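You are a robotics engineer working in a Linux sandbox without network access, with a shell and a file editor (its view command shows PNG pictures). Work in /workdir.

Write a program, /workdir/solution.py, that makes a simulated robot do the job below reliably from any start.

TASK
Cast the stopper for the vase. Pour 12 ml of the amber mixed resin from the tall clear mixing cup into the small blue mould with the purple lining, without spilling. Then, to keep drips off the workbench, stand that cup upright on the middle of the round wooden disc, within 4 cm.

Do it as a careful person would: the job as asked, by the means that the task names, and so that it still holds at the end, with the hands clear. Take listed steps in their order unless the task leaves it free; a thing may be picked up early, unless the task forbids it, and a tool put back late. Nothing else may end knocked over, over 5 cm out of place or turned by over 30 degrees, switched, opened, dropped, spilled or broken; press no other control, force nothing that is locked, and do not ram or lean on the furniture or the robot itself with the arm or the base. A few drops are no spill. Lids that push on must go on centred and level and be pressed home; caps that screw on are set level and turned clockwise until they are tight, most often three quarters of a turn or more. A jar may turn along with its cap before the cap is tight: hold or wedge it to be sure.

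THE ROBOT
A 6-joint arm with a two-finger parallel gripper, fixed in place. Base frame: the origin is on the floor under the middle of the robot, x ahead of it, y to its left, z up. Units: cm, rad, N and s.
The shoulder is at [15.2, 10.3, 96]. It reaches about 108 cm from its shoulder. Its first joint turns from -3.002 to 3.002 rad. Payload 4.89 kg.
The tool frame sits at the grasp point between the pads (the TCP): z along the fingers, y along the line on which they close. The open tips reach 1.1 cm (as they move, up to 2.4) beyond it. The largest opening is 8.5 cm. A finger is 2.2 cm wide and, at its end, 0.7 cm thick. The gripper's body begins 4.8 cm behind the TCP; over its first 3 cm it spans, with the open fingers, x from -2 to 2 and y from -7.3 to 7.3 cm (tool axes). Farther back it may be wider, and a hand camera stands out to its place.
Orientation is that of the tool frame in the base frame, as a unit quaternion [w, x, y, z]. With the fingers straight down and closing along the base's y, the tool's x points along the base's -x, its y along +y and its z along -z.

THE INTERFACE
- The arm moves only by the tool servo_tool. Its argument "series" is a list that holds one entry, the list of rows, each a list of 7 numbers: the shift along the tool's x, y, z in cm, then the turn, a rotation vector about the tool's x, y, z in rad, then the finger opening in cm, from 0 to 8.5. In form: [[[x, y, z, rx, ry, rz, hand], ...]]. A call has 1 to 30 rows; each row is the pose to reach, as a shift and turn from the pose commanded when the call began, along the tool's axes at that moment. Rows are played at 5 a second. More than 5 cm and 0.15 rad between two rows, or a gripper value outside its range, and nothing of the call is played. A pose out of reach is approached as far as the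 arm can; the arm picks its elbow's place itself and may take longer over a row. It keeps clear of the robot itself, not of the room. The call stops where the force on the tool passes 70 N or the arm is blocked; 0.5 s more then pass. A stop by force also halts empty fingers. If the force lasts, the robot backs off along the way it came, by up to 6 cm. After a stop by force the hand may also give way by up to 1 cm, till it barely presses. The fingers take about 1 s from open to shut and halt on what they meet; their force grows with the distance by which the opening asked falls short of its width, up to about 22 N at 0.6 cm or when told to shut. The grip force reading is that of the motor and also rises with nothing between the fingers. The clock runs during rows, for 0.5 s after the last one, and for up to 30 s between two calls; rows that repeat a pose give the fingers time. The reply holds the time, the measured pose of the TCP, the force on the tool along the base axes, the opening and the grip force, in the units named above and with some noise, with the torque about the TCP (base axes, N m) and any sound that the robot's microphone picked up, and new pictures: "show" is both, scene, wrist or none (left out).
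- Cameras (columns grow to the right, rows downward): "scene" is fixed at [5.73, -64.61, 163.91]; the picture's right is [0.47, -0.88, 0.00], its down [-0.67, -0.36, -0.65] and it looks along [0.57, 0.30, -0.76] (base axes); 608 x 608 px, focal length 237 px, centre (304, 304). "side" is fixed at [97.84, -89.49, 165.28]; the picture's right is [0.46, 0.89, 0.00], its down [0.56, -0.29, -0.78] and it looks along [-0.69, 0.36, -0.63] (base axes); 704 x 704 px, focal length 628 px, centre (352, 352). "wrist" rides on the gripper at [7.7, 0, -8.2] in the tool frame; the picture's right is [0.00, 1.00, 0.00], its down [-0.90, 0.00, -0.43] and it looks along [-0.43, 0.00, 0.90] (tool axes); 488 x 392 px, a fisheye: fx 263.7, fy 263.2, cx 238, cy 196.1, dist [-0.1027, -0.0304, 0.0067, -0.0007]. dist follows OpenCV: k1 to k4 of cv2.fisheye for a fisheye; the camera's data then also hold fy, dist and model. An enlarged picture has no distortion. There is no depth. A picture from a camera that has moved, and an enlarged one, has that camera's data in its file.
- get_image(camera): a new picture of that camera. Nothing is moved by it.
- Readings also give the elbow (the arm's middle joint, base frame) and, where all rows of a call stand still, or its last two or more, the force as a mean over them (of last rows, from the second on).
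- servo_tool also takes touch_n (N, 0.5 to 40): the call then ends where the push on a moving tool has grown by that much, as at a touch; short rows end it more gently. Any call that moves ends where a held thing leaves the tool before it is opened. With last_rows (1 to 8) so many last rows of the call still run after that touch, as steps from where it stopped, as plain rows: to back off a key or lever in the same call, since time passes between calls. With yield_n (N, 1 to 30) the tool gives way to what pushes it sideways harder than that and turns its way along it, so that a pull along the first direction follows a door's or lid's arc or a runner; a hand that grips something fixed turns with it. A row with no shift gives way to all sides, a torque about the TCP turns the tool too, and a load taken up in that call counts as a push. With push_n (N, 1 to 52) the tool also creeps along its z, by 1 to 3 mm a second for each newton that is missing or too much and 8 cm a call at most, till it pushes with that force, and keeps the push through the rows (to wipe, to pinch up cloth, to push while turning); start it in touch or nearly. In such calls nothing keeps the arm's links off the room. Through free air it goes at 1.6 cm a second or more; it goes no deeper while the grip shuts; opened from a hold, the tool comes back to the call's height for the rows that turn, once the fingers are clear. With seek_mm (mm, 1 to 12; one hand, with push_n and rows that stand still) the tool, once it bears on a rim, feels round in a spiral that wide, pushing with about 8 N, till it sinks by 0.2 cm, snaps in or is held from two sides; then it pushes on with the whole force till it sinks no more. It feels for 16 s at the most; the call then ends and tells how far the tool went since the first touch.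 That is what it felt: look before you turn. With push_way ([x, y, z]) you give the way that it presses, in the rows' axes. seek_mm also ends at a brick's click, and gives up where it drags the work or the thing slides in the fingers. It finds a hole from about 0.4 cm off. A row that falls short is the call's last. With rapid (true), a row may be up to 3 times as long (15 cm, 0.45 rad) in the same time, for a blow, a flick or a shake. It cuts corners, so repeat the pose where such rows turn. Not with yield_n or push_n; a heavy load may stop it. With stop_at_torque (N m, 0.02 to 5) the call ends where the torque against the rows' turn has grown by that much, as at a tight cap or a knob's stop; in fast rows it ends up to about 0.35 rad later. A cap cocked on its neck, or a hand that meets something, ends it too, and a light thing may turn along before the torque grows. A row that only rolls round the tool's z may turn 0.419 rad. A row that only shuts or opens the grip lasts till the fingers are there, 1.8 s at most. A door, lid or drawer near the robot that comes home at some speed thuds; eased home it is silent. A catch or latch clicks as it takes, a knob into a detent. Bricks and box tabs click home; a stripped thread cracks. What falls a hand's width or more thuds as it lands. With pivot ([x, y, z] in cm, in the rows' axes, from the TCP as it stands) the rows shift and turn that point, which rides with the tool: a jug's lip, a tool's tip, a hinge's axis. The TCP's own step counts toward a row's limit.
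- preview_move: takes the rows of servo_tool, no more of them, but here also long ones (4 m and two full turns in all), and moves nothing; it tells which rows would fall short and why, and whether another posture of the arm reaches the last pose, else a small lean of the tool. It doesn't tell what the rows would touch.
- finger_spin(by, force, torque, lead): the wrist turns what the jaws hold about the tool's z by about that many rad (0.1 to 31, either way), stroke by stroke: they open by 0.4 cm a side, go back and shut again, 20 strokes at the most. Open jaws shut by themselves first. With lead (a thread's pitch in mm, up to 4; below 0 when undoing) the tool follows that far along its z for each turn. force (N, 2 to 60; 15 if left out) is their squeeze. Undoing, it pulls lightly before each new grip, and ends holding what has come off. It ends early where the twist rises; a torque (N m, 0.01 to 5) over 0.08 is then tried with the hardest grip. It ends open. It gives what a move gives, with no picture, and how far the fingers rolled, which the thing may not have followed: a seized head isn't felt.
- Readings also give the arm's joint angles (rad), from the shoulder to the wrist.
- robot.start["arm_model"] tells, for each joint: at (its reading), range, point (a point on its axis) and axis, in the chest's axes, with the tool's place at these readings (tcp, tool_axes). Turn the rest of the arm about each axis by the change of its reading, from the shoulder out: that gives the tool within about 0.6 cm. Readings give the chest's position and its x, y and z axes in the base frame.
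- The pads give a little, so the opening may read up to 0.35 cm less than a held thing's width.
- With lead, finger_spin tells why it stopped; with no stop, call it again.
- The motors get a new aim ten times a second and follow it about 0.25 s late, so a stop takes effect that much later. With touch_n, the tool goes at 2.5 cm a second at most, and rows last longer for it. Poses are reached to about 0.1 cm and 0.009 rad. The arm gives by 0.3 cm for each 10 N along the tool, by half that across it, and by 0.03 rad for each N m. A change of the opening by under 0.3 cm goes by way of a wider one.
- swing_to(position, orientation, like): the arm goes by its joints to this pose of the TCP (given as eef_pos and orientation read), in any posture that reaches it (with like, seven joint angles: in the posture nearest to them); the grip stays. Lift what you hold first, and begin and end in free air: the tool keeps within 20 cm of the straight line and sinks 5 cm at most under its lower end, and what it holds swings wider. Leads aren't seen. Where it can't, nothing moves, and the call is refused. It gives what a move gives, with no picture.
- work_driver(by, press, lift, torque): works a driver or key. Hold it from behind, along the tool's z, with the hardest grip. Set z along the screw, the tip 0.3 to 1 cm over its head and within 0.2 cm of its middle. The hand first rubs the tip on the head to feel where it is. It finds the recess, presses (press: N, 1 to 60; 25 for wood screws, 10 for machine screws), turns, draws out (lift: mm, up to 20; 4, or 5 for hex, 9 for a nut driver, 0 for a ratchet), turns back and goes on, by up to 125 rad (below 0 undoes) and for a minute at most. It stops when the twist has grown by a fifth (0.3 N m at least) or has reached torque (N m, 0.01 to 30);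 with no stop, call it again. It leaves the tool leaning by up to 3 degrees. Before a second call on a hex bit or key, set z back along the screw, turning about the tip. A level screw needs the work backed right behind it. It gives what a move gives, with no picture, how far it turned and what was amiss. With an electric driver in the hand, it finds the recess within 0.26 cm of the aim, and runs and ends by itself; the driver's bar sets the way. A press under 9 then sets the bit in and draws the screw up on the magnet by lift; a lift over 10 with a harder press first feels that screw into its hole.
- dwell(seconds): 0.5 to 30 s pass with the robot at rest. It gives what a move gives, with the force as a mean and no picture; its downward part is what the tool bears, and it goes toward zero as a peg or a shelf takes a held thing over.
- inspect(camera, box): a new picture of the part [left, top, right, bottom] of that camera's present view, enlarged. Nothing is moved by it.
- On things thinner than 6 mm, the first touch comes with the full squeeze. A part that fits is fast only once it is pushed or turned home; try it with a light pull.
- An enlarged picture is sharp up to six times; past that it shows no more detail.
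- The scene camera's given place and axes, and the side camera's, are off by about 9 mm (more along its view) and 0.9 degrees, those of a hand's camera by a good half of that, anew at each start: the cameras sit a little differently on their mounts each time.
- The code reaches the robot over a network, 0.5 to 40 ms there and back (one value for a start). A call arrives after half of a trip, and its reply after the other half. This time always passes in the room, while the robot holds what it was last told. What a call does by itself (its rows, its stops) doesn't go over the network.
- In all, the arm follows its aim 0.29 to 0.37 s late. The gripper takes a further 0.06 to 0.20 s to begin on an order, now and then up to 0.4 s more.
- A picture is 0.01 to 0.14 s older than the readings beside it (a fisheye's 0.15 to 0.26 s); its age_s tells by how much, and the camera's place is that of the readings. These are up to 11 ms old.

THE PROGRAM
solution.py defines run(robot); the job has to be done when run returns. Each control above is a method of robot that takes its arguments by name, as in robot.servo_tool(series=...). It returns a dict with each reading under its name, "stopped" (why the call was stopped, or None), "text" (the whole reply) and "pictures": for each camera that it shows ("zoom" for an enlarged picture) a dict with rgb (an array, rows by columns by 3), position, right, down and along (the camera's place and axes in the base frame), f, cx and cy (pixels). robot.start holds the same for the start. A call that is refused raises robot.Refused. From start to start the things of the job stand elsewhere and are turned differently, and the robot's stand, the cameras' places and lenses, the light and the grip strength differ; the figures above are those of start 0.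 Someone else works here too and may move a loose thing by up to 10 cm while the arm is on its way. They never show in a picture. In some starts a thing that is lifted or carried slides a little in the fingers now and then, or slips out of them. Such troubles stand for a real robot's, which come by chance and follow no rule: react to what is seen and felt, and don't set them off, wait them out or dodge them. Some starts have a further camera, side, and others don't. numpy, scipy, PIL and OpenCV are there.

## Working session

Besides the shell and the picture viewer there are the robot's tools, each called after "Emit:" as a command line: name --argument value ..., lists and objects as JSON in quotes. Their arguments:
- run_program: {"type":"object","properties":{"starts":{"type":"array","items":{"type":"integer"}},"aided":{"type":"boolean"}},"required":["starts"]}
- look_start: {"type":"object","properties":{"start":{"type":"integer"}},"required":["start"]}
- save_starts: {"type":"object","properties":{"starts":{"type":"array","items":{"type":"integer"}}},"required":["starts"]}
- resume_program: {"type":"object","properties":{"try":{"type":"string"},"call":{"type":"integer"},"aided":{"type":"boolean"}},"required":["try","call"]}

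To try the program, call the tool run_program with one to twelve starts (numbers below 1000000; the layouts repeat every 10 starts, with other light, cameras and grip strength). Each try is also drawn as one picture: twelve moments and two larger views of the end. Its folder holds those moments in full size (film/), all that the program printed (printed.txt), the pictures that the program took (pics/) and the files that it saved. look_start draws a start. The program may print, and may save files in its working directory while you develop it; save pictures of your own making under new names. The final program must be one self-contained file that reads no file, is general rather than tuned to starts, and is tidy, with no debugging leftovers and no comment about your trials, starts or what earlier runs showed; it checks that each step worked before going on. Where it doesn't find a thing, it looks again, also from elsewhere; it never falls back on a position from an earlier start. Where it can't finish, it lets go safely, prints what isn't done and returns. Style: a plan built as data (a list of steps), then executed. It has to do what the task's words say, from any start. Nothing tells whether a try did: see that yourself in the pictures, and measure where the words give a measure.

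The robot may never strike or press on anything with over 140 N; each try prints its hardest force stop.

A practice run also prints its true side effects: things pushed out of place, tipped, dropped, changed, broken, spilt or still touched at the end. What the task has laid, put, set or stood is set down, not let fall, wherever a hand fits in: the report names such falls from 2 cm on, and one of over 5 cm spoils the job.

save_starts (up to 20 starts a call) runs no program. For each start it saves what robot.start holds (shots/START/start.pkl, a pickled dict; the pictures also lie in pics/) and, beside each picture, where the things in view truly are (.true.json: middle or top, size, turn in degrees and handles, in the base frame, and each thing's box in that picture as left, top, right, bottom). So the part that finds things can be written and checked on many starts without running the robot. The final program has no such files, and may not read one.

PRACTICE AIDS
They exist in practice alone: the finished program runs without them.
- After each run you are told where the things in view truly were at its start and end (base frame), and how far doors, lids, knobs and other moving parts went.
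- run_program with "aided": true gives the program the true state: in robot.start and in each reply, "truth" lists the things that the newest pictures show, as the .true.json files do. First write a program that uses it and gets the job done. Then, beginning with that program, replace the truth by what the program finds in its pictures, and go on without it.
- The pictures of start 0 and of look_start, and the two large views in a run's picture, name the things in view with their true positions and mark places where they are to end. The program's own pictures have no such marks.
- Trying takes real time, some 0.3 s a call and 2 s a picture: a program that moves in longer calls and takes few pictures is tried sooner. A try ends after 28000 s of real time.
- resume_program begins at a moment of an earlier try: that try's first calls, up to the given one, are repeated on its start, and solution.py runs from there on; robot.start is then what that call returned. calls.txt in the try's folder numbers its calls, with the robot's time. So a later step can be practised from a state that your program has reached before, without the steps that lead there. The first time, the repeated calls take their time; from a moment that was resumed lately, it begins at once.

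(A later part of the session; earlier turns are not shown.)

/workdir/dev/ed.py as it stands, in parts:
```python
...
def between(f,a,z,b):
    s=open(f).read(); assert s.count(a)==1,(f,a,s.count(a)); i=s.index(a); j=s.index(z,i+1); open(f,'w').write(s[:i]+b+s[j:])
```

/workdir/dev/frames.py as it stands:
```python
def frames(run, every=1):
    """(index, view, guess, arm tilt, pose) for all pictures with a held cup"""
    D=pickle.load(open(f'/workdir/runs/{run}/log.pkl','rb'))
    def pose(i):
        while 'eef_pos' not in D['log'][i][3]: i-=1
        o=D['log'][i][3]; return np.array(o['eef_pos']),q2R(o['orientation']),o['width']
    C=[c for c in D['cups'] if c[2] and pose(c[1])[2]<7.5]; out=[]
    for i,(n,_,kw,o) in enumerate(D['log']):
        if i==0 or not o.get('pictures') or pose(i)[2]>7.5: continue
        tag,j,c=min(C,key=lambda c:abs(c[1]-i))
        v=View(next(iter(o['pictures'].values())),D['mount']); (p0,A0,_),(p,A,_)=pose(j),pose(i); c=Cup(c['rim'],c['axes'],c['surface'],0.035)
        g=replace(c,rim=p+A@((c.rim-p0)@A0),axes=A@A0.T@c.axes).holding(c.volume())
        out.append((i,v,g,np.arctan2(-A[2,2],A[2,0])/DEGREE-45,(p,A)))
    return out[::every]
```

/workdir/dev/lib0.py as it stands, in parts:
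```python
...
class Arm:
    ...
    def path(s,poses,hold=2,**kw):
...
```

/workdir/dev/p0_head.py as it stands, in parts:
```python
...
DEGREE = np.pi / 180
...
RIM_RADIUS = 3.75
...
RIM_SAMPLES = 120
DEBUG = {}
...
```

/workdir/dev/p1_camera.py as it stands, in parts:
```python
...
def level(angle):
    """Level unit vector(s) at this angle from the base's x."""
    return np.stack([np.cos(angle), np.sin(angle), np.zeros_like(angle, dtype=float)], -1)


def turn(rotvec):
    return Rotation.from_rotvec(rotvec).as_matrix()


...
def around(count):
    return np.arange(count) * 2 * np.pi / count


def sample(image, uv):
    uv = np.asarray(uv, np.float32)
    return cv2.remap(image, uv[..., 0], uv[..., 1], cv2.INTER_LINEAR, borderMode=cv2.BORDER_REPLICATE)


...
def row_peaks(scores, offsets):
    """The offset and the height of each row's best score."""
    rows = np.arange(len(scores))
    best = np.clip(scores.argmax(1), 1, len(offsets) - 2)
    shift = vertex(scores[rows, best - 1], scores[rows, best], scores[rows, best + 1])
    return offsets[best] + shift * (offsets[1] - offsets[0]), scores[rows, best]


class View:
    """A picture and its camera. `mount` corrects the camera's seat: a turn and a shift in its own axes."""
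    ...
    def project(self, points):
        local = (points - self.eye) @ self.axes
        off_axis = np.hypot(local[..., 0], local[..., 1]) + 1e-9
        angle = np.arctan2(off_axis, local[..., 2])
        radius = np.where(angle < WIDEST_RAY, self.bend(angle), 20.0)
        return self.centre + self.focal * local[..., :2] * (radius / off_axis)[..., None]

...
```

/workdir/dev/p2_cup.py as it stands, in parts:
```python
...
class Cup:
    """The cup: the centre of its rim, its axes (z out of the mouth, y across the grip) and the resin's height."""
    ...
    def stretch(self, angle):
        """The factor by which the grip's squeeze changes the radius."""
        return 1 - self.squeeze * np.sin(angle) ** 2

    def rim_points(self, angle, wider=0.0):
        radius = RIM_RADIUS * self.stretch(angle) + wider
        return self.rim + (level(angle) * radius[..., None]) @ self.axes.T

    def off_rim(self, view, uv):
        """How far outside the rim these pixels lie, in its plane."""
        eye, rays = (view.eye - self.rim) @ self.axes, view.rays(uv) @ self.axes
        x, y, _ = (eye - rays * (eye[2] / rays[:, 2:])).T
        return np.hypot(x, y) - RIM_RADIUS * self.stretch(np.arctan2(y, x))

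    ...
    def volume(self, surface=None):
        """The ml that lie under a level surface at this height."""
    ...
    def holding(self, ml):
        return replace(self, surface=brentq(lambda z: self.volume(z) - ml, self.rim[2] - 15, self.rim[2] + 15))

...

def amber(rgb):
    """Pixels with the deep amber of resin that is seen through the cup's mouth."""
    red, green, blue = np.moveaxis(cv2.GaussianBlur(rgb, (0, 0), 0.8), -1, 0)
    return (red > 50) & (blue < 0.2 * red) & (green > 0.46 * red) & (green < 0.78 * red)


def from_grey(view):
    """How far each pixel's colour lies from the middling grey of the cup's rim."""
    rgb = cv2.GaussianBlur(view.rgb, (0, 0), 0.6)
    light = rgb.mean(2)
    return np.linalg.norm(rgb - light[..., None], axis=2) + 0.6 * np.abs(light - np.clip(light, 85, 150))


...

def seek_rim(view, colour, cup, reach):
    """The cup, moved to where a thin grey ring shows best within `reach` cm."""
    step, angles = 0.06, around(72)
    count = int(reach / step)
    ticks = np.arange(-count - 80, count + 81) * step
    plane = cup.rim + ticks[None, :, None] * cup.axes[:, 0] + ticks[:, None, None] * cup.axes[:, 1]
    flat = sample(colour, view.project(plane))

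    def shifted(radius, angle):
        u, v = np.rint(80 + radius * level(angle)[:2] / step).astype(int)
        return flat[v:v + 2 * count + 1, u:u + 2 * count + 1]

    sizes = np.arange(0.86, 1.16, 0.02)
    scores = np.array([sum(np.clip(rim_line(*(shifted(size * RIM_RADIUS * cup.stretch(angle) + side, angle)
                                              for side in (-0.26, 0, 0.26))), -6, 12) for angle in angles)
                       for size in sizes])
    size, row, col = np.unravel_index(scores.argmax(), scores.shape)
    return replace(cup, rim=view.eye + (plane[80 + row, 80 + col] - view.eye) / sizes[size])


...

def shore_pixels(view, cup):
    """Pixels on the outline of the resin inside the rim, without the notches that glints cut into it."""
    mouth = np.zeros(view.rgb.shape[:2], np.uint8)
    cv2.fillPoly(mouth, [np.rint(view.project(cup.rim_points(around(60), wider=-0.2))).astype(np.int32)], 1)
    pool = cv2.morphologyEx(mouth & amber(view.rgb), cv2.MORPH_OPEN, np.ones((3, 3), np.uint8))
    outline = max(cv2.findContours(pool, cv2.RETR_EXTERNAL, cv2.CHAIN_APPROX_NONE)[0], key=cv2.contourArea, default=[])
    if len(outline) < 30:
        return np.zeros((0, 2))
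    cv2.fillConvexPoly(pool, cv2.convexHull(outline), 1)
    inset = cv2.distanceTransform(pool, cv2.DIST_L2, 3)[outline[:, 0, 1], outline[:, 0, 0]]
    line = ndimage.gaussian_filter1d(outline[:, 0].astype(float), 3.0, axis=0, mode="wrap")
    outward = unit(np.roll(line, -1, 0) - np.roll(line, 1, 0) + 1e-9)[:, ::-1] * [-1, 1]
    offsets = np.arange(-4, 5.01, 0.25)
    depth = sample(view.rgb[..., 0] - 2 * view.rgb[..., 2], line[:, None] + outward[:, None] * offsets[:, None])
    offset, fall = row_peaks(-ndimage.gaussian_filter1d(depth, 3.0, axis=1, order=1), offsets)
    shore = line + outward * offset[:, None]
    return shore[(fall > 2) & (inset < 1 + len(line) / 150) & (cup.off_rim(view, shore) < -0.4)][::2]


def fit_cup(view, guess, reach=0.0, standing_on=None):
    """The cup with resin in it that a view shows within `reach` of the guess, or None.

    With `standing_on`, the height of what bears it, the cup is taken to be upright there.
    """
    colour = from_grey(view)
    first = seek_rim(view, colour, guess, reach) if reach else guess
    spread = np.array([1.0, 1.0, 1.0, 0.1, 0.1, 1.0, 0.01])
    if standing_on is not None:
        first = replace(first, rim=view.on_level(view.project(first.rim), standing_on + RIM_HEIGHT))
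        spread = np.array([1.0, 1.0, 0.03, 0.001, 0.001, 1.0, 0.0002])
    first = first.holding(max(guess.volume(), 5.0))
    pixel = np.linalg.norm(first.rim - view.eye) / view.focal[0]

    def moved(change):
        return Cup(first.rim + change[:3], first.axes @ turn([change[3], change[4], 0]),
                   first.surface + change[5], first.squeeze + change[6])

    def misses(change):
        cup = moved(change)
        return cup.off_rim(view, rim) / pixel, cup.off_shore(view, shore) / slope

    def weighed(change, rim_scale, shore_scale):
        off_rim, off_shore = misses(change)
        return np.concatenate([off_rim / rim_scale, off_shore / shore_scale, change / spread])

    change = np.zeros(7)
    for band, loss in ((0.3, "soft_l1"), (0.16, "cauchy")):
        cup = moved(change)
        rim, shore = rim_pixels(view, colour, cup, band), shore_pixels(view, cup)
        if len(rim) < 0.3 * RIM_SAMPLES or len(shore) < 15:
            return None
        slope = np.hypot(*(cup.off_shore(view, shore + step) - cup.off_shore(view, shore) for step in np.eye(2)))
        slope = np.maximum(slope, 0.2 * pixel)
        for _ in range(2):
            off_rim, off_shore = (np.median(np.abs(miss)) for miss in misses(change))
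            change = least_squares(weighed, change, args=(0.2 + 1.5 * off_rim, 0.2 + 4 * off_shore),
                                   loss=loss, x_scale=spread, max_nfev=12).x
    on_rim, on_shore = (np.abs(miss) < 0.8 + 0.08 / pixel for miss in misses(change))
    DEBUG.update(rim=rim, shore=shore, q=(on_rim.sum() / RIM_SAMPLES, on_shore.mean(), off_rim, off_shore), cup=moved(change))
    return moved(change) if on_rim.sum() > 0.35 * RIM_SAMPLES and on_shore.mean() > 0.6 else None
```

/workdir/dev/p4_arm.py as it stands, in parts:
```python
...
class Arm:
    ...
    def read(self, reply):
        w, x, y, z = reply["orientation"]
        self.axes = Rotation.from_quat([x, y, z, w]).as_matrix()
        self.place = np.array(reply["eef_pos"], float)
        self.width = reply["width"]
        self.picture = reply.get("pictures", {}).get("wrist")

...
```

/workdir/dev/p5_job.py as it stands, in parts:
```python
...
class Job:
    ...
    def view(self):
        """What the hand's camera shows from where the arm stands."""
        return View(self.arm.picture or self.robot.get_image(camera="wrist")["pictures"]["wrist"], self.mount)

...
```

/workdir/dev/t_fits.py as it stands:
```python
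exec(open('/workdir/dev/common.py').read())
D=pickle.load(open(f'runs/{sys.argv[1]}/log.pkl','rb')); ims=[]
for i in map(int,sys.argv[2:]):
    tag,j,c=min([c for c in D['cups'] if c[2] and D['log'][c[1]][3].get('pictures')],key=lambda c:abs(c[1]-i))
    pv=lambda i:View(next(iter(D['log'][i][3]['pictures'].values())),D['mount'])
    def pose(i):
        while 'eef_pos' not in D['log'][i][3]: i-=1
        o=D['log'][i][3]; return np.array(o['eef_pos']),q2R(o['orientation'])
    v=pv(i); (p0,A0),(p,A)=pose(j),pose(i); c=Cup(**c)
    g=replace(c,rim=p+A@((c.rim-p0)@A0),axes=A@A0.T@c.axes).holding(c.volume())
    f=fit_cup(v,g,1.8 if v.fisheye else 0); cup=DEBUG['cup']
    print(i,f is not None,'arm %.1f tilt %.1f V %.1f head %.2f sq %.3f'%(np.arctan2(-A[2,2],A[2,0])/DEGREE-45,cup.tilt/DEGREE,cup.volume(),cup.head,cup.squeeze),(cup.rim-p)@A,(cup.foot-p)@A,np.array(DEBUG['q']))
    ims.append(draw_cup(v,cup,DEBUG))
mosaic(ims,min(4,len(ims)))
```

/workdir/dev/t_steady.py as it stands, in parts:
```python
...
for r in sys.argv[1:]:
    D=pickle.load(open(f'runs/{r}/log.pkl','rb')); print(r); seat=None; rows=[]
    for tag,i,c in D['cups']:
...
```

View /workdir/pics/a.png

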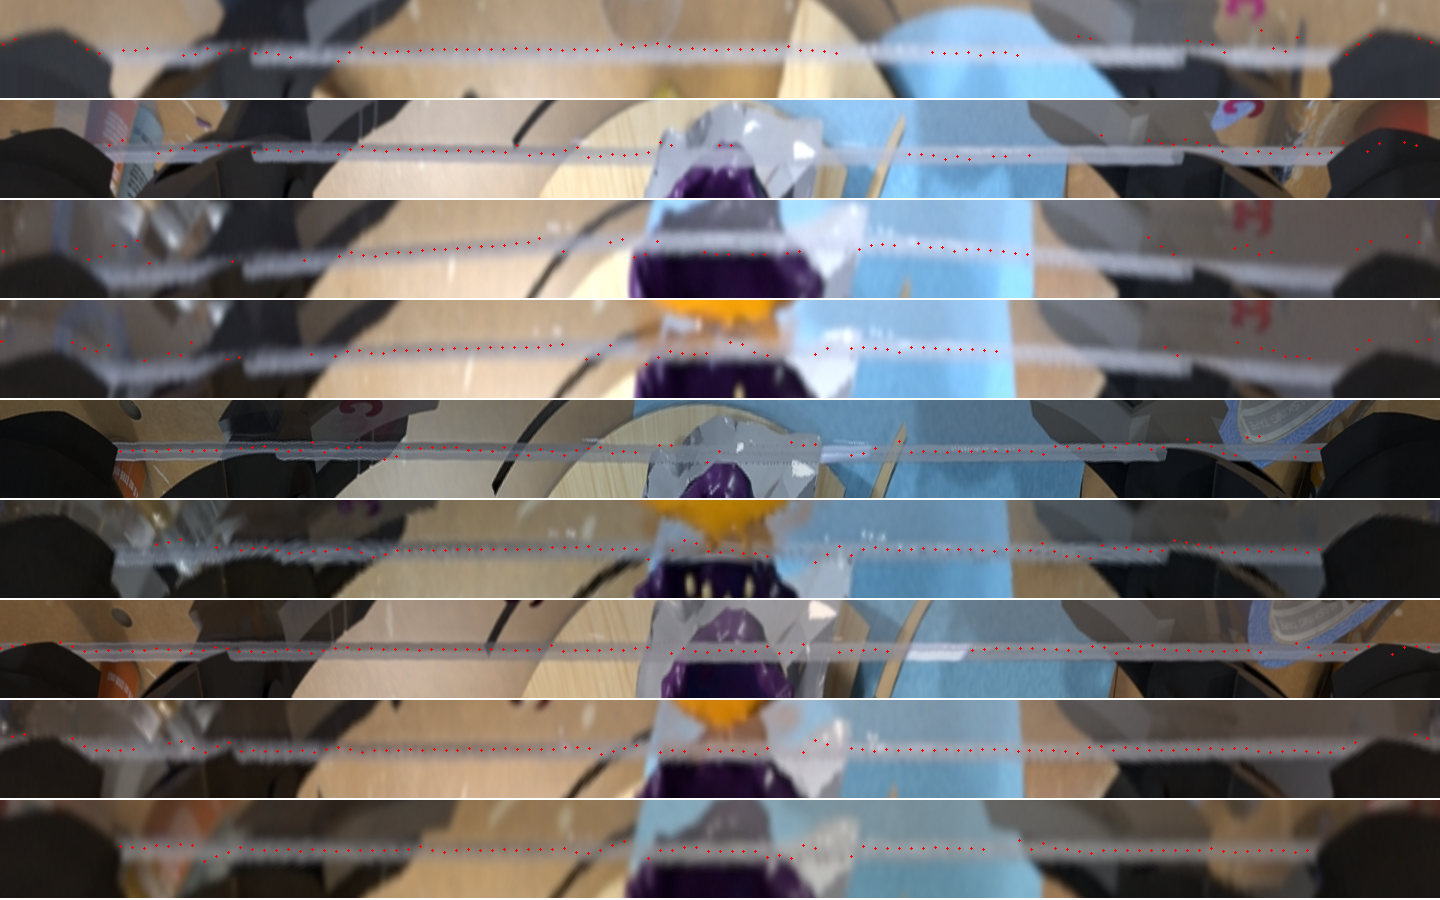

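```bash
cd /workdir && cat > dev/t_eval.py <<'E'
exec(open('/workdir/dev/common.py').read()); exec(open('/workdir/dev/frames.py').read())
verbose='-v' in sys.argv
for r in [a for a in sys.argv[1:] if a!='-v']:
    R=[]; Z=[]; t0=time.time(); fails=[]
    for i,v,g,arm,(p,A) in frames(r):
        c=fit_cup(v,g,1.8 if v.fisheye else 0)
        if c is None: fails.append(i); continue
        row=[i,arm,c.tilt/DEGREE-arm,c.volume(),c.head,*((c.rim-p)@A),c.squeeze*100,*DEBUG['q']]
        (R if v.fisheye else Z).append(row)
    R=np.array(R); T=R[R[:,4]>-0.4]; U=R[R[:,1]<55]
    d2=np.diff(T,2,axis=0); k=-np.polyfit(d2[:,2],d2[:,3],1)[0]; mad=lambda x:np.sqrt(np.mean(np.minimum(x**2,np.percentile(x**2,90))))*1.1/np.sqrt(6)
    print(r,'n',len(R),'fails',fails,'%.2fs'%((time.time()-t0)/(len(R)+len(Z))),'q',np.median(T[:,-4:],0),'min',R[:,-4:-2].min(0),'rough tilt %.2f V %.2f k %.2f Vc %.2f'%(mad(d2[:,2]),mad(d2[:,3]),k,mad(d2[:,3]+1.7*d2[:,2])),'V0 %.1f sq %.1f'%(np.median(T[:5,3]),np.median(T[:,8])),'maxhead %.2f'%T[:,4].max())
    print('   low V',U[:,3].round(1)[:14],'zoom',np.array([z[3] for z in Z if z[1]<55]),np.array([z[8] for z in Z if z[1]<55]))
    if verbose: print((T[:,3]+1.7*(T[:,2]-np.median(T[:,2]))).round(1)); print(T[:,4])
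E
RUNS="010_start20 012_start22 011_start24 012_start26 012_start28"; python3 dev/t_eval.py $RUNS
cp dev/p2_cup.py /tmp/p2_old.py
python3 - <<'E'
import sys; sys.path.insert(0,'dev'); from ed import *
C='dev/p2_cup.py'
between(C,'def amber(rgb):','def seek_rim','''def amber(rgb, bluest=0.2):
    """Pixels with the deep amber of resin that is seen through the cup's mouth."""
    red, green, blue = np.moveaxis(cv2.GaussianBlur(rgb, (0, 0), 0.8), -1, 0)
    return (red > 50) & (blue < bluest * red) & (green > 0.46 * red) & (green < (0.6 + bluest) * red)


def line_strength(inside, inner, outer, outside):
    """How clearly four colours across a thin line show its two opposite edges."""
    return np.sqrt(np.maximum(np.einsum("...k,...k", inner - inside, outer - outside), 0))


''')
between(C,'def seek_rim','def shore_pixels','''def seek_rim(view, cup, reach):
    """The cup, moved to where a thin ring shows best within `reach` cm."""
    step, angles = 0.06, around(72)
    count = int(reach / step)
    ticks = np.arange(-count - 80, count + 81) * step
    plane = cup.rim + ticks[None, :, None] * cup.axes[:, 0] + ticks[:, None, None] * cup.axes[:, 1]
    flat = cv2.GaussianBlur(sample(view.rgb, view.project(plane)), (0, 0), 0.7)

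    def shifted(radius, angle):
        u, v = np.rint(80 + radius * level(angle)[:2] / step).astype(int)
        return flat[v:v + 2 * count + 1, u:u + 2 * count + 1]

    def ring(radius):
        return sum(np.minimum(line_strength(*(shifted(radius * cup.stretch(angle) + side, angle)
                                              for side in (-0.24, 0, 0, 0.24))), 14) for angle in angles)

    sizes = np.arange(0.86, 1.16, 0.02)
    scores = np.array([ring(size * RIM_RADIUS) for size in sizes])
    size, row, col = np.unravel_index(scores.argmax(), scores.shape)
    return replace(cup, rim=view.eye + (plane[80 + row, 80 + col] - view.eye) / sizes[size])


def rim_pixels(view, cup, reach):
    """Pixels on the rim's line near where this cup has it."""
    angles, offsets = around(RIM_SAMPLES), np.arange(-reach, reach + 0.01, 0.02)
    colours = [np.mean([sample(view.rgb, view.project(cup.rim_points(angles[:, None] + along, offsets + side)))
                        for along in (-0.017, 0, 0.017)], axis=0) for side in (-0.15, -0.04, 0.04, 0.15)]
    offset, score = row_peaks(ndimage.gaussian_filter1d(line_strength(*colours), 1.5, axis=1), offsets)
    good = (score > 4) & (np.abs(offset) < reach - 0.03)
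    return view.project(cup.rim_points(angles[good], offset[good]))


''')
sub(C,'''    pool = cv2.morphologyEx(mouth & amber(view.rgb), cv2.MORPH_OPEN, np.ones((3, 3), np.uint8))
''','''    red, _, blue = view.rgb[mouth & amber(view.rgb, 0.25) > 0].sum(0) + 1
    pool = cv2.morphologyEx(mouth & amber(view.rgb, blue / red + 0.17), cv2.MORPH_OPEN, np.ones((3, 3), np.uint8))
''')
sub(C,'''    colour = from_grey(view)
    first = seek_rim(view, colour, guess, reach)''','''    first = seek_rim(view, guess, reach)''')
sub(C,'rim_pixels(view, colour, cup, band)','rim_pixels(view, cup, band)')
sub(C,'.sum(0) + 1\n','.sum(0)\n'); sub(C,'blue / red + 0.17','blue / (red + 1) + 0.17')
E
python3 dev/t_eval.py $RUNS
```

```text
010_start20 n 51 fails [105, 112] 0.14s q [0.77 0.99 0.28 0.32] min [0.69 0.95] rough tilt 0.29 V 0.50 k 1.28 Vc 0.28 V0 37.2 sq 4.3 maxhead 0.20
   low V [38.5 38.7 39.6 39.4 39.2 39.7 39.8 29.  28.6 28.5 28.3 28.9 28.1 27.9] zoom [41.18 41.52 40.17 40.04 40.31 29.38 29.33 29.34 30.47 30.89] [3.92 3.81 3.75 3.49 3.58 3.58 3.61 3.63 3.61 3.86]
012_start22 n 36 fails [61, 62, 63, 64] 0.16s q [0.73 1.   0.41 0.41] min [0.55 0.94] rough tilt 0.36 V 0.63 k 1.51 Vc 0.29 V0 35.9 sq 2.9 maxhead 0.23
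   low V [41.2 42.8 42.2 41.8 42.4 39.9 40.7 29.3 31.4 30.9 30.8] zoom [40.87 29.51] [3.23 3.61]
011_start24 n 46 fails [80, 82, 83, 84, 85, 88, 91, 93, 94, 95, 98, 101, 103, 104, 105, 108, 110, 111, 112, 115, 117, 118, 119, 122, 124, 125, 126, 128, 129] 0.28s q [0.86 1.   0.48 0.42] min [0.78 0.97] rough tilt 0.48 V 0.97 k 1.67 Vc 0.51 V0 35.6 sq 3.1 maxhead 0.22
   low V [40.2 40.3 40.7 40.9 41.4 39.7 39.8 26.4 27.7 26.8 26.5 27.2 26.9 26.9] zoom [39.93 26.37] [2.6  2.71]
012_start26 n 42 fails [71] 0.19s q [0.6  0.98 0.81 0.49] min [0.47 0.79] rough tilt 0.45 V 1.28 k 2.45 Vc 0.63 V0 33.2 sq 2.3 maxhead 0.22
   low V [41.7 41.6 40.1 41.4 40.6 41.1 39.9 40.  27.9 28.4 29.2  7.2] zoom [40.42 40.3  28.42] [2.58 2.43 2.55]
012_start28 n 63 fails [90] 0.16s q [0.78 1.   0.44 0.36] min [0.46 0.93] rough tilt 0.40 V 0.65 k 1.25 Vc 0.41 V0 36.1 sq 3.5 maxhead 0.19
   low V [40.7 40.5 40.9 41.7 41.7 39.8 40.4 29.3 29.1 28.7 30.2 29.1 29.4] zoom [40.47 29.41 29.29 28.87] [2.81 2.96 3.17 2.86]
010_start20 n 51 fails [105, 112] 0.17s q [0.68 1.   0.23 0.34] min [0.53 0.98] rough tilt 0.22 V 0.24 k 0.73 Vc 0.29 V0 37.0 sq 3.9 maxhead 0.19
   low V [37.9 37.9 38.3 38.7 39.  39.4 39.2 28.8 28.7 28.3 27.8 27.7 27.5 27.3] zoom [40.2  40.97 39.96 39.88 40.05 29.21 29.11 29.14 29.92 30.12] [3.75 3.79 3.92 3.7  3.86 3.78 4.31 3.76 3.62 3.65]
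012_start22 n 38 fails [61, 62] 0.23s q [0.69 1.   0.35 0.38] min [0.45 0.83] rough tilt 0.30 V 0.61 k 1.61 Vc 0.37 V0 37.0 sq 3.8 maxhead 0.21
   low V [40.3 40.3 40.5 41.1 41.1 39.6 41.7 30.5 30.2 30.  29.8 18.  15.2] zoom [40.46 29.29] [3.62 3.64]
011_start24 n 46 fails [80, 82, 83, 84, 85, 88, 91, 93, 94, 95, 98, 101, 103, 104, 105, 108, 110, 111, 112, 115, 117, 118, 119, 122, 124, 125, 126, 128, 129] 0.33s q [0.81 1.   0.29 0.48] min [0.75 0.98] rough tilt 0.38 V 0.68 k 1.43 Vc 0.45 V0 36.1 sq 2.8 maxhead 0.21
   low V [39.2 39.2 39.8 40.3 40.6 39.5 39.8 26.2 26.8 25.8 25.9 25.7 25.7 25.9] zoom [39.9  26.29] [2.99 2.79]
012_start26 n 43 fails [] 0.22s q [0.78 0.99 0.43 0.35] min [0.42 0.98] rough tilt 0.46 V 0.81 k 1.55 Vc 0.34 V0 36.5 sq 3.4 maxhead 0.20
   low V [38.4 38.3 38.3 38.7 45.2 39.3 39.7 39.5 27.6 27.3 26.5 12.8 14. ] zoom [39.81 39.74 27.89] [3.12 3.24 3.18]
012_start28 n 64 fails [] 0.21s q [0.7  1.   0.32 0.38] min [0.52 0.97] rough tilt 0.40 V 0.59 k 1.20 Vc 0.39 V0 36.7 sq 3.6 maxhead 0.19
   low V [39.9 39.9 40.2 40.6 40.5 39.6 40.1 29.1 29.  28.6 29.  28.4 25.5 14.4] zoom [40.35 29.29 29.26 28.82] [2.97 3.12 3.08 2.97]
```

```bash
cd /workdir && sed -i "s/if c\[2\] and pose(c\[1\])\[2\]<7.5\]/if c[2] and pose(c[1])[2]<7.5 and c[0] not in ('TROUBLE','touch')]/" dev/frames.py && python3 - <<'E'
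import sys; sys.path.insert(0,'dev'); from ed import *
sub('dev/t_eval.py','''        c=fit_cup(v,g,1.8 if v.fisheye else 0)
        if c is None: fails.append(i); continue
''','''        if R: g=replace(last,rim=p+A@last.rim,axes=A@last.axes).holding(lv)
        c=fit_cup(v,g,1.8 if v.fisheye else 0)
        if c is None: fails.append(i); continue
        last,lv=replace(c,rim=(c.rim-p)@A,axes=A.T@c.axes),c.volume()
''')
sub('dev/t_fits.py',"if c[2] and D","if c[2] and c[0] not in ('TROUBLE','touch') and D")
E
python3 dev/t_eval.py 010_start20 012_start22 011_start24 012_start26 012_start28 011_start22 -v; python3 dev/t_fits.py 012_start26 20 23 25 30 36 50 61 64
```

```text
010_start20 n 51 fails [105, 112] 0.16s q [0.68 1.   0.24 0.33] min [0.57 0.98] rough tilt 0.21 V 0.23 k 0.66 Vc 0.30 V0 37.0 sq 3.9 maxhead 0.19
   low V [37.9 37.9 38.3 38.7 39.  39.3 39.4 28.8 28.5 28.3 27.8 27.7 27.5 27.3] zoom [40.19 40.98 39.96 39.83 40.07 29.22 29.1  29.13 29.93 30.11] [3.76 3.81 3.91 3.79 3.94 3.82 4.29 3.77 3.63 3.65]
[37.7 37.  36.4 36.3 36.3 36.6 37.5 37.1 36.6 36.4 36.6 35.9 36.1 36.  35.7 35.8 35.5 33.9 31.5 30.6 29.6 28.  26.6 25.4]
[-0.37 -0.37 -0.35 -0.32 -0.35 -0.26 -0.12 -0.1  -0.13 -0.1  -0.05  0.    0.02  0.06  0.09  0.13  0.19  0.17  0.12  0.12  0.17  0.18  0.19  0.17]
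012_start22 n 40 fails [] 0.19s q [0.7  1.   0.35 0.38] min [0.55 0.99] rough tilt 0.29 V 0.60 k 1.58 Vc 0.38 V0 37.0 sq 3.8 maxhead 0.21
   low V [40.3 40.3 40.5 41.1 41.1 39.6 40.3 29.  30.3 30.  29.8 30.3 29.8 30.8] zoom [40.46 29.27] [3.65 3.69]
[36.4 36.1 36.  36.4 36.5 35.9 36.5 36.8 37.2 36.4 35.4 35.5 35.2 34.2 33.1 32.6 30.6 30.1 29.4 29.2 27.3 26.8 25.4 25. ]
[-0.28 -0.19 -0.09 -0.1  -0.03 -0.08 -0.08  0.08  0.08  0.12  0.06  0.07  0.14  0.16  0.16  0.15  0.15  0.16  0.15  0.21  0.15  0.18  0.16  0.14]
011_start24 n 75 fails [] 0.20s q [0.81 1.   0.29 0.48] min [0.78 0.99] rough tilt 0.37 V 0.65 k 1.38 Vc 0.45 V0 36.1 sq 2.8 maxhead 0.21
   low V [39.2 39.2 39.8 40.3 40.6 39.5 39.8 26.2 26.8 25.8 25.9 25.6 25.7 25.9] zoom [39.9 26.3] [2.98 2.73]
[35.  35.5 35.2 36.2 35.1 35.8 36.  35.3 35.4 35.4 34.2 33.6 33.8 32.7 32.1 31.3 30.2 29.4 27.7 27.  27.9 25.4 24.2 23.6 22.4 21.6]
[-0.27 -0.12 -0.14 -0.09 -0.02  0.02  0.05 -0.02  0.07  0.07  0.09  0.13  0.1   0.07  0.12  0.13  0.14  0.1   0.13  0.14  0.21  0.11  0.16  0.13  0.11  0.12]
012_start26 n 43 fails [] 0.24s q [0.78 0.99 0.41 0.34] min [0.53 0.98] rough tilt 0.45 V 0.80 k 1.55 Vc 0.34 V0 36.5 sq 3.4 maxhead 0.21
   low V [38.4 38.3 38.3 38.7 39.2 39.2 39.7 39.5 27.6 27.3 26.5 26.7 26.6] zoom [39.75 39.71 27.85] [3.34 3.27 3.35]
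[35.8 35.5 35.6 35.4 35.9 35.6 35.2 35.4 35.6 35.6 36.5 35.9 34.8 35.1 34.9 34.2 33.3 32.6 31.9 30.7 29.9 28.9 27.  26.5 26.3 24.5 23.6]
[-0.15 -0.29 -0.3  -0.27 -0.13 -0.23 -0.11 -0.09 -0.01  0.    0.08  0.01  0.09  0.1   0.07  0.16  0.12  0.16  0.09  0.15  0.16  0.21  0.17  0.16  0.19  0.12  0.17]
012_start28 n 64 fails [] 0.22s q [0.7  1.   0.32 0.38] min [0.53 0.97] rough tilt 0.40 V 0.58 k 1.18 Vc 0.39 V0 36.7 sq 3.6 maxhead 0.19
   low V [39.9 39.9 40.2 40.6 40.5 39.5 40.1 29.1 29.  28.6 29.  28.4 28.5 28.5] zoom [40.32 29.31 29.26 28.8 ] [2.97 3.1  3.11 2.96]
[36.9 36.4 36.6 36.7 36.5 36.9 36.6 36.4 35.9 35.9 35.4 35.5 35.3 34.8 34.2 33.2 33.1 31.7 31.6 30.5 28.9 28.6 26.8 26.4 25.5 25.  24.  23.9 23.9 24.1 24.2 24.7 24.6
 24.  23.9 23.3 24.3 23.7 23.7 23.5 25.2 23.7 23.1 24.2 23.8 23.1 22.8]
[-0.29 -0.19 -0.12 -0.07 -0.1  -0.01  0.06  0.03  0.04  0.05  0.11  0.13  0.12  0.13  0.16  0.16  0.15  0.16  0.18  0.15  0.18  0.18  0.16  0.17  0.15  0.19 -0.3  -0.22
 -0.18 -0.07 -0.07 -0.05  0.07 -0.01  0.   -0.25 -0.17 -0.15 -0.15 -0.1  -0.02  0.03 -0.03  0.05  0.1   0.06  0.08]
011_start22 n 87 fails [] 0.19s q [0.86 1.   0.19 0.5 ] min [0.7  0.96] rough tilt 0.33 V 0.58 k 1.37 Vc 0.31 V0 37.0 sq 5.1 maxhead 0.18
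   low V [40.3 40.4 40.5 41.2 41.3 39.3 40.3 40.4 29.5 26.7 28.  26.9 27.3 26.9] zoom [40.43 40.43 29.57 26.84] [4.15 5.02 5.09 5.15]
[36.6 37.  37.4 37.5 36.8 36.4 36.8 36.6 37.  37.  35.8 36.3 34.8 34.7 34.2 33.  32.2 31.4 30.  29.1 28.2 26.6 25.2 26.1 26.  26.2 25.7 25.8 25.9 26.3 26.1 25.6 25.3
 25.9 25.8 24.8 24.4 23.8]
[-0.34 -0.16 -0.11  0.01 -0.05 -0.05 -0.01 -0.    0.07  0.09  0.09  0.12  0.05  0.14  0.15  0.17  0.15  0.17  0.14  0.17  0.17  0.16 -0.28 -0.16 -0.17 -0.08 -0.08 -0.08
 -0.02  0.02  0.09  0.06  0.08  0.14  0.13  0.16  0.17  0.18]
20 True arm 0.2 tilt 0.6 V 38.3 head -7.77 sq 0.033 [ 2.18  0.18 -1.96] [-4.51  0.21  4.67] [0.82 1.   0.22 0.09]
23 True arm -0.7 tilt 0.5 V 38.7 head -7.77 sq 0.033 [ 2.2   0.18 -1.96] [-4.49  0.22  4.68] [0.76 1.   0.28 0.08]
25 True arm -0.9 tilt 0.8 V 39.2 head -7.72 sq 0.035 [ 2.19  0.17 -1.95] [-4.5   0.2   4.68] [0.72 1.   0.35 0.1 ]
30 True arm 69.8 tilt 69.0 V 36.3 head -0.15 sq 0.035 [ 2.19  0.18 -1.92] [-4.38  0.24  4.84] [0.79 0.99 0.43 0.3 ]
36 True arm 68.8 tilt 67.7 V 36.5 head -0.29 sq 0.036 [ 2.14  0.17 -1.97] [-4.39  0.22  4.82] [0.7  0.98 0.49 0.39]
50 True arm 72.7 tilt 72.7 V 33.3 head 0.16 sq 0.033 [ 2.17  0.17 -1.89] [-4.49  0.24  4.77] [0.79 1.   0.42 0.31]
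61 True arm 75.5 tilt 75.6 V 22.5 head 0.17 sq 0.031 [ 2.17  0.2  -1.9 ] [-4.51  0.24  4.74] [0.79 0.99 0.42 0.72]
64 True arm 48.4 tilt 49.1 V 27.9 head -2.87 sq 0.032 [ 2.16  0.2  -1.95] [-4.59  0.33  4.62] [0.74 1.   0.53 0.16]
```

View /workdir/pics/a.png

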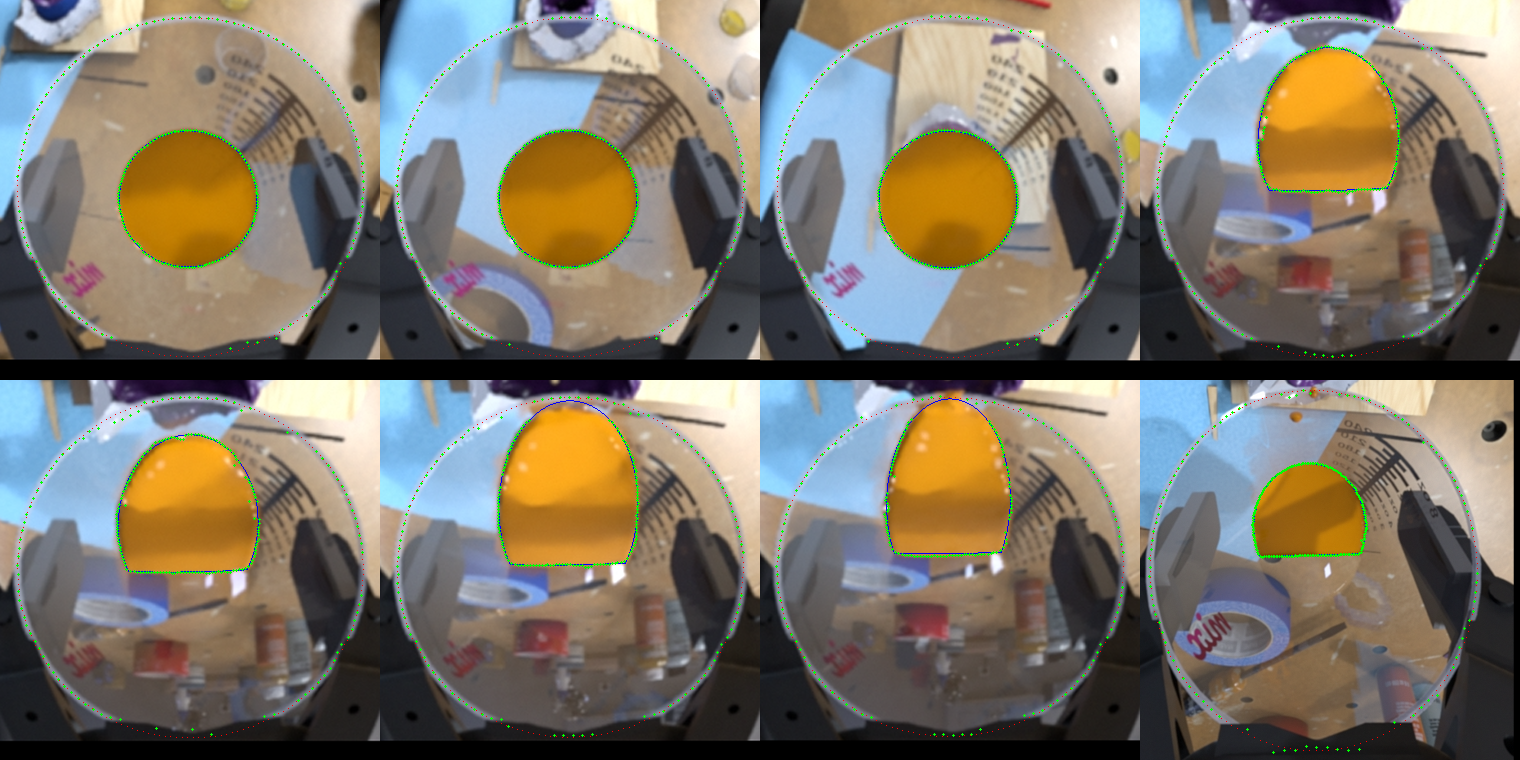

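```bash
cd /workdir && cat > dev/t_seek.py <<'E'
exec(open('/workdir/dev/common.py').read()); exec(open('/workdir/dev/frames.py').read())
rng=np.random.default_rng(0)
for r in sys.argv[1:]:
    last=None; n=0; bad=[]
    for i,v,g,arm,(p,A) in frames(r):
        if not v.fisheye: continue
        if last: g=replace(last,rim=p+A@last.rim,axes=A@last.axes).holding(lv)
        c=fit_cup(v,g,1.8)
        if c is None: continue
        last,lv=replace(c,rim=(c.rim-p)@A,axes=A.T@c.axes),c.volume(); q0=DEBUG['q'][0]
        if arm>60 and i%3: continue
        for k in range(3):
            h=replace(c,rim=c.rim+c.axes@(rng.uniform(-1,1,3)*[0.9,0.2,0.7]),axes=c.axes@turn([0,rng.uniform(-.12,.12),0])).holding(lv)
            f=fit_cup(v,h,1.8); n+=1
            if f is None or np.linalg.norm(f.rim-c.rim)>0.12 or np.linalg.norm(f.foot-c.foot)>0.3: bad.append((i,f and round(float(np.linalg.norm(f.rim-c.rim)),2),round(float(DEBUG['q'][0]),2),round(float(q0),2)))
    print(r,n,bad)
E
python3 dev/t_seek.py 010_start20 012_start22 012_start26 & python3 dev/t_seek.py 011_start24 012_start28; wait
```

```text
010_start20 81 [(29, 1.8, 0.51, 0.54), (29, 1.76, 0.5, 0.54), (108, 0.52, 0.47, 0.55), (108, 0.26, 0.62, 0.55)]
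012_start22 69 [(23, 0.5, 0.66, 0.62), (23, 0.15, 0.44, 0.62), (51, 0.43, 0.53, 0.55)]
012_start26 75 [(25, 0.46, 0.54, 0.72), (26, 0.4, 0.59, 0.71), (26, 0.37, 0.62, 0.71), (32, 0.22, 0.57, 0.72), (32, 0.29, 0.57, 0.72), (72, 0.67, 0.64, 0.79)]
011_start24 174 [(57, 0.2, 0.56, 0.78), (122, 0.13, 0.53, 0.97), (124, 0.08, 0.62, 0.94), (126, 0.37, 0.81, 0.94), (128, 0.67, 0.66, 0.94), (129, None, 0.94, 0.94)]
012_start28 90 []
```

```bash
cd /workdir && cat > dev/mkcases.py <<'E'
exec(open('/workdir/dev/common.py').read()); exec(open('/workdir/dev/frames.py').read())
rng=np.random.default_rng(0); cases=[]
for r in sys.argv[1:]:
    last=None
    for i,v,g,arm,(p,A) in frames(r):
        if not v.fisheye: continue
        if last: g=replace(last,rim=p+A@last.rim,axes=A@last.axes).holding(lv)
        c=fit_cup(v,g,1.8)
        if c is None: continue
        last,lv=replace(c,rim=(c.rim-p)@A,axes=A.T@c.axes),c.volume()
        if arm>60 and i%4: continue
        for k in range(3):
            h=replace(c,rim=c.rim+c.axes@(rng.uniform(-1,1,3)*[0.9,0.2,0.7]),axes=c.axes@turn([0,rng.uniform(-.12,.12),0])).holding(lv)
            cases.append((r,i,v.picture,pickle.load(open(f'runs/{r}/log.pkl','rb'))['mount'] if not cases or cases[-1][0]!=r else cases[-1][3],c.__dict__,h.__dict__))
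pickle.dump(cases,open('/tmp/cases.pkl','wb')); print(len(cases))
E
python3 dev/mkcases.py 010_start20 012_start22 012_start26 011_start24 012_start28
cat > dev/t_seek.py <<'E'
exec(open('/workdir/dev/common.py').read())
from multiprocessing import Pool
cv2.setNumThreads(1)
cases=pickle.load(open('/tmp/cases.pkl','rb'))
def one(k):
    r,i,pic,m,c,h=cases[k]; v=View(pic,m); c=Cup(**c); h=Cup(**h)
    s=seek_rim(v,h,1.8); e=np.abs(s.off_rim(v,v.project(c.rim_points(around(24))))).max()
    f=fit_cup(v,h,1.8)
    return k,r,i,e,(np.linalg.norm(f.rim-c.rim),np.linalg.norm(f.foot-c.foot),f.volume()-c.volume()) if f else (9,9,9),DEBUG['q']
with Pool(2) as P: R=P.map(one,range(len(cases)))
print('seek err',np.percentile([x[3] for x in R],[50,90,99,100]),'fit err',np.percentile([x[4][0] for x in R],[50,90,99,100]))
for k,r,i,e,f,q in R:
    if f[0]>0.12 or f[1]>0.3: print(k,r,i,'seek %.2f'%e,np.array(f),np.array(q))
E
OMP_NUM_THREADS=1 python3 dev/t_seek.py
```

```text
420
seek err [0.09 0.28 1.16 2.01] fit err [0.   0.02 1.21 9.  ]
15 010_start20 29 seek 1.37 [ 1.8   1.56 10.07] [0.51 0.73 1.01 1.66]
16 010_start20 29 seek 1.27 [1.76 1.53 9.39] [0.5  0.74 0.93 1.63]
25 010_start20 108 seek 0.49 [ 0.5   0.36 -0.72] [0.46 1.   1.33 0.41]
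65 012_start22 23 seek 0.37 [0.53 0.48 1.49] [0.59 0.99 0.57 0.38]
132 012_start26 32 seek 0.43 [0.24 0.2  1.  ] [0.58 0.98 0.87 0.44]
136 012_start26 34 seek 1.21 [9 9 9] [0.67 0.53 1.26 3.  ]
160 012_start26 63 seek 0.51 [0.4  0.35 1.19] [0.5  1.   1.26 0.47]
161 012_start26 63 seek 0.45 [0.22 0.19 1.13] [0.61 1.   0.53 0.34]
196 011_start24 29 seek 0.34 [0.13 0.11 0.8 ] [0.66 1.   0.64 0.65]
291 011_start24 104 seek 0.80 [ 0.29  0.33 -1.53] [0.68 1.   0.67 1.12]
302 011_start24 110 seek 1.17 [ 1.21  0.28 -2.18] [0.67 1.   0.94 0.23]
311 011_start24 115 seek 0.75 [ 0.13  0.19 -0.77] [0.73 1.   0.4  0.69]
314 011_start24 117 seek 1.06 [ 1.19  0.28 -2.66] [0.67 1.   0.96 0.28]
320 011_start24 119 seek 1.12 [ 1.04  0.25 -5.94] [0.71 1.   1.07 0.33]
321 011_start24 122 seek 2.01 [ 0.13  0.66 16.21] [0.51 1.   0.79 0.31]
322 011_start24 122 seek 0.97 [  0.88   1.36 -22.97] [0.68 0.84 1.02 2.14]
323 011_start24 122 seek 0.82 [  0.84   1.33 -22.17] [0.69 0.83 1.13 2.15]
324 011_start24 124 seek 0.86 [ 0.08  0.61 13.62] [0.68 1.   0.97 0.44]
325 011_start24 124 seek 0.80 [ 0.12  0.72 15.53] [0.64 1.   1.07 0.48]
331 011_start24 126 seek 0.99 [  0.71   1.1  -19.97] [0.64 0.91 0.95 1.51]
332 011_start24 126 seek 1.03 [9 9 9] [0.58 0.31 1.62 6.84]
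338 011_start24 129 seek 0.56 [  0.37   0.62 -10.79] [0.71 1.   0.71 1.29]
394 012_start28 68 seek 0.39 [0.37 0.35 1.79] [0.6  1.   0.68 0.47]
```

```bash
cd /workdir && cat > dev/t_seek2.py <<'E'
exec(open('/workdir/dev/common.py').read())
from multiprocessing import Pool
cv2.setNumThreads(1)
cases=pickle.load(open('/tmp/cases.pkl','rb'))
def seek(view, cup, reach, cap, side, mode, blur=0.7):
    step, angles = 0.06, around(72)
    count = int(reach / step)
    ticks = np.arange(-count - 80, count + 81) * step
    plane = cup.rim + ticks[None, :, None] * cup.axes[:, 0] + ticks[:, None, None] * cup.axes[:, 1]
    flat = cv2.GaussianBlur(sample(view.rgb, view.project(plane)), (0, 0), blur)
    def sh(im,d): return cv2.warpAffine(im,np.float32([[1,0,d[0]/step],[0,1,d[1]/step]]),im.shape[:2],borderMode=cv2.BORDER_REPLICATE)
    L=[]
    for a in np.arange(12)*np.pi/12:
        f=flat
        if 'a' in mode: f=(flat+sh(flat,0.12*level(a+np.pi/2))+sh(flat,-0.12*level(a+np.pi/2)))/3
        i,o=sh(f,side*level(a)),sh(f,-side*level(a))
        s=line_strength(i,f,f,o)
        if 'g' in mode: s=s*(f.min(2)>np.minimum(i.min(2),o.min(2)))
        if 'G' in mode: s=s*(2*f.min(2)>i.min(2)+o.min(2))
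        if 't' in mode: s=np.maximum(s-0.5*np.linalg.norm(sh(flat,0.12*level(a+np.pi/2))-sh(flat,-0.12*level(a+np.pi/2)),axis=2),0)
        if 'n' in mode: s=s*(s>=0.9*np.maximum(sh(s,0.06*level(a)),sh(s,-0.06*level(a))))
        L.append(np.minimum(s,cap) if 's' not in mode else s/(s+cap))
    def ring(radius):
        t=0
        for k,a in enumerate(angles):
            u, v = np.rint(80 + radius*cup.stretch(a) * level(a)[:2] / step).astype(int)
            t=t+L[int(round(k/3))%12][v:v + 2 * count + 1, u:u + 2 * count + 1]
        return t
    sizes = np.arange(0.86, 1.16, 0.02)
    scores = np.array([ring(size * RIM_RADIUS) for size in sizes])
    size, row, col = np.unravel_index(scores.argmax(), scores.shape)
    return replace(cup, rim=view.eye + (plane[80 + row, 80 + col] - view.eye) / sizes[size])
V=eval(sys.argv[1])
def one(k):
    r,i,pic,m,c,h=cases[k]; v=View(pic,m); c=Cup(**c); h=Cup(**h)
    return [np.abs(seek(v,h,1.8,*a).off_rim(v,v.project(c.rim_points(around(24))))).max() for a in V]
with Pool(2) as P: R=np.array(P.map(one,range(len(cases))))
for a,e in zip(V,R.T): print(a,np.percentile(e,[50,90,99,100]),(e>0.3).sum(),np.nonzero(e>0.3)[0][:20])
E
time OMP_NUM_THREADS=1 python3 dev/t_seek2.py "[(14,.24,''),(30,.24,''),(15,.18,'s'),(15,.18,'sa'),(15,.18,'sag'),(15,.18,'saG'),(15,.18,'saGt'),(14,.18,'aGn')]"
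```

```text
(14, 0.24, '') [0.09 0.31 1.08 1.81] 43 [ 15  23  25  26  63  85 125 131 132 136 137 161 163 193 256 283 288 291 299 304]
(30, 0.24, '') [0.08 0.21 1.03 1.96] 30 [ 85 136 278 283 288 291 299 304 307 309 311 312 313 314 317 320 321 322 323 324]
(15, 0.18, 's') [0.06 0.26 1.02 2.34] 35 [255 256 275 278 283 288 289 291 299 302 304 306 307 309 311 312 313 314 315 317]
(15, 0.18, 'sa') [0.06 0.26 1.   2.34] 37 [ 64 255 256 275 278 283 284 288 289 291 299 302 304 306 307 309 311 312 313 314]
(15, 0.18, 'sag') [0.06 0.2  1.04 2.34] 32 [100 255 284 288 289 291 299 302 306 307 309 311 312 313 314 315 317 320 321 322]
(15, 0.18, 'saG') [0.06 0.22 1.02 2.34] 33 [100 255 283 284 288 289 291 299 302 306 307 309 311 312 313 314 315 317 320 321]
(15, 0.18, 'saGt') [0.06 0.26 1.06 2.34] 36 [100 255 267 279 283 284 288 289 291 299 302 306 307 308 309 311 312 313 314 315]
(14, 0.18, 'aGn') [0.06 0.33 1.18 2.74] 47 [103 105 106 193 248 253 256 263 269 271 273 278 279 283 284 288 289 291 299 302]
real	3m16.659s
user	6m10.496s
sys	0m11.173s
```

```bash
cd /workdir && python3 - <<'E'
import sys; sys.path.insert(0,'dev'); from ed import *
C='dev/p2_cup.py'
between(C,'    def ring(radius):','    sizes =','''    def ring(radius):
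        strengths = (line_strength(*(shifted(radius * cup.stretch(angle) + side, angle) for side in (-0.18, 0, 0, 0.18)))
                     for angle in angles)
        return sum(strength / (strength + 15) for strength in strengths)

''')
sub(C,'((0.3, "soft_l1"), (0.16, "cauchy"))','((0.3, "soft_l1"), (0.3, "cauchy"), (0.16, "cauchy"))')
between(C,'    on_rim, on_shore = ','\n\n','''    off_rim, off_shore = map(np.abs, misses(change))
    on_rim, on_shore = (off_rim < 0.3 + 0.03 / pixel).sum() / RIM_SAMPLES, np.mean(off_shore < 0.8 + 0.05 / pixel)
    DEBUG.update(rim=rim, shore=shore, q=(on_rim, on_shore, np.median(off_rim), np.median(off_shore)), cup=moved(change))
    return moved(change) if on_rim > 0.35 and on_shore > 0.7 else None''')
E
tail -5 dev/p2_cup.py; sed -i 's/^for k,r,i,e,f,q in R:/print("q",np.percentile([x[5] for x in R],[0,1,5,50],axis=0))\nfor k,r,i,e,f,q in R:/' dev/t_seek.py; OMP_NUM_THREADS=1 python3 dev/t_seek.py
```

```text
    on_rim, on_shore = (off_rim < 0.3 + 0.03 / pixel).sum() / RIM_SAMPLES, np.mean(off_shore < 0.8 + 0.05 / pixel)
    DEBUG.update(rim=rim, shore=shore, q=(on_rim, on_shore, np.median(off_rim), np.median(off_shore)), cup=moved(change))
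    return moved(change) if on_rim > 0.35 and on_shore > 0.7 else None


seek err [0.06 0.24 1.   2.39] fit err [0.   0.01 0.45 9.  ]
q [[0.33 0.16 0.1  0.06]
 [0.45 0.94 0.11 0.08]
 [0.53 0.97 0.13 0.09]
 [0.72 1.   0.29 0.17]]
24 010_start20 108 seek 0.21 [ 0.24  0.25 -0.7 ] [0.39 1.   0.64 0.27]
314 011_start24 117 seek 0.85 [ 0.14  0.21 -2.36] [0.67 1.   0.35 0.06]
317 011_start24 118 seek 0.60 [  0.45   1.08 -25.84] [0.96 0.77 0.34 1.02]
320 011_start24 119 seek 1.12 [ 1.06  0.27 -6.27] [0.48 1.   0.96 0.3 ]
321 011_start24 122 seek 2.39 [9 9 9] [0.33 0.96 1.27 0.68]
322 011_start24 122 seek 0.97 [  0.86   1.33 -22.77] [0.45 0.8  1.07 1.8 ]
324 011_start24 124 seek 1.00 [ 0.07  0.56 12.36] [0.41 0.96 0.8  0.43]
329 011_start24 125 seek 0.80 [  0.44   0.71 -12.76] [0.57 0.96 0.8  1.07]
331 011_start24 126 seek 1.00 [9 9 9] [0.38 0.16 1.28 8.58]
332 011_start24 126 seek 0.97 [ 0.25  0.46 -7.7 ] [0.6  0.93 0.34 1.45]
```

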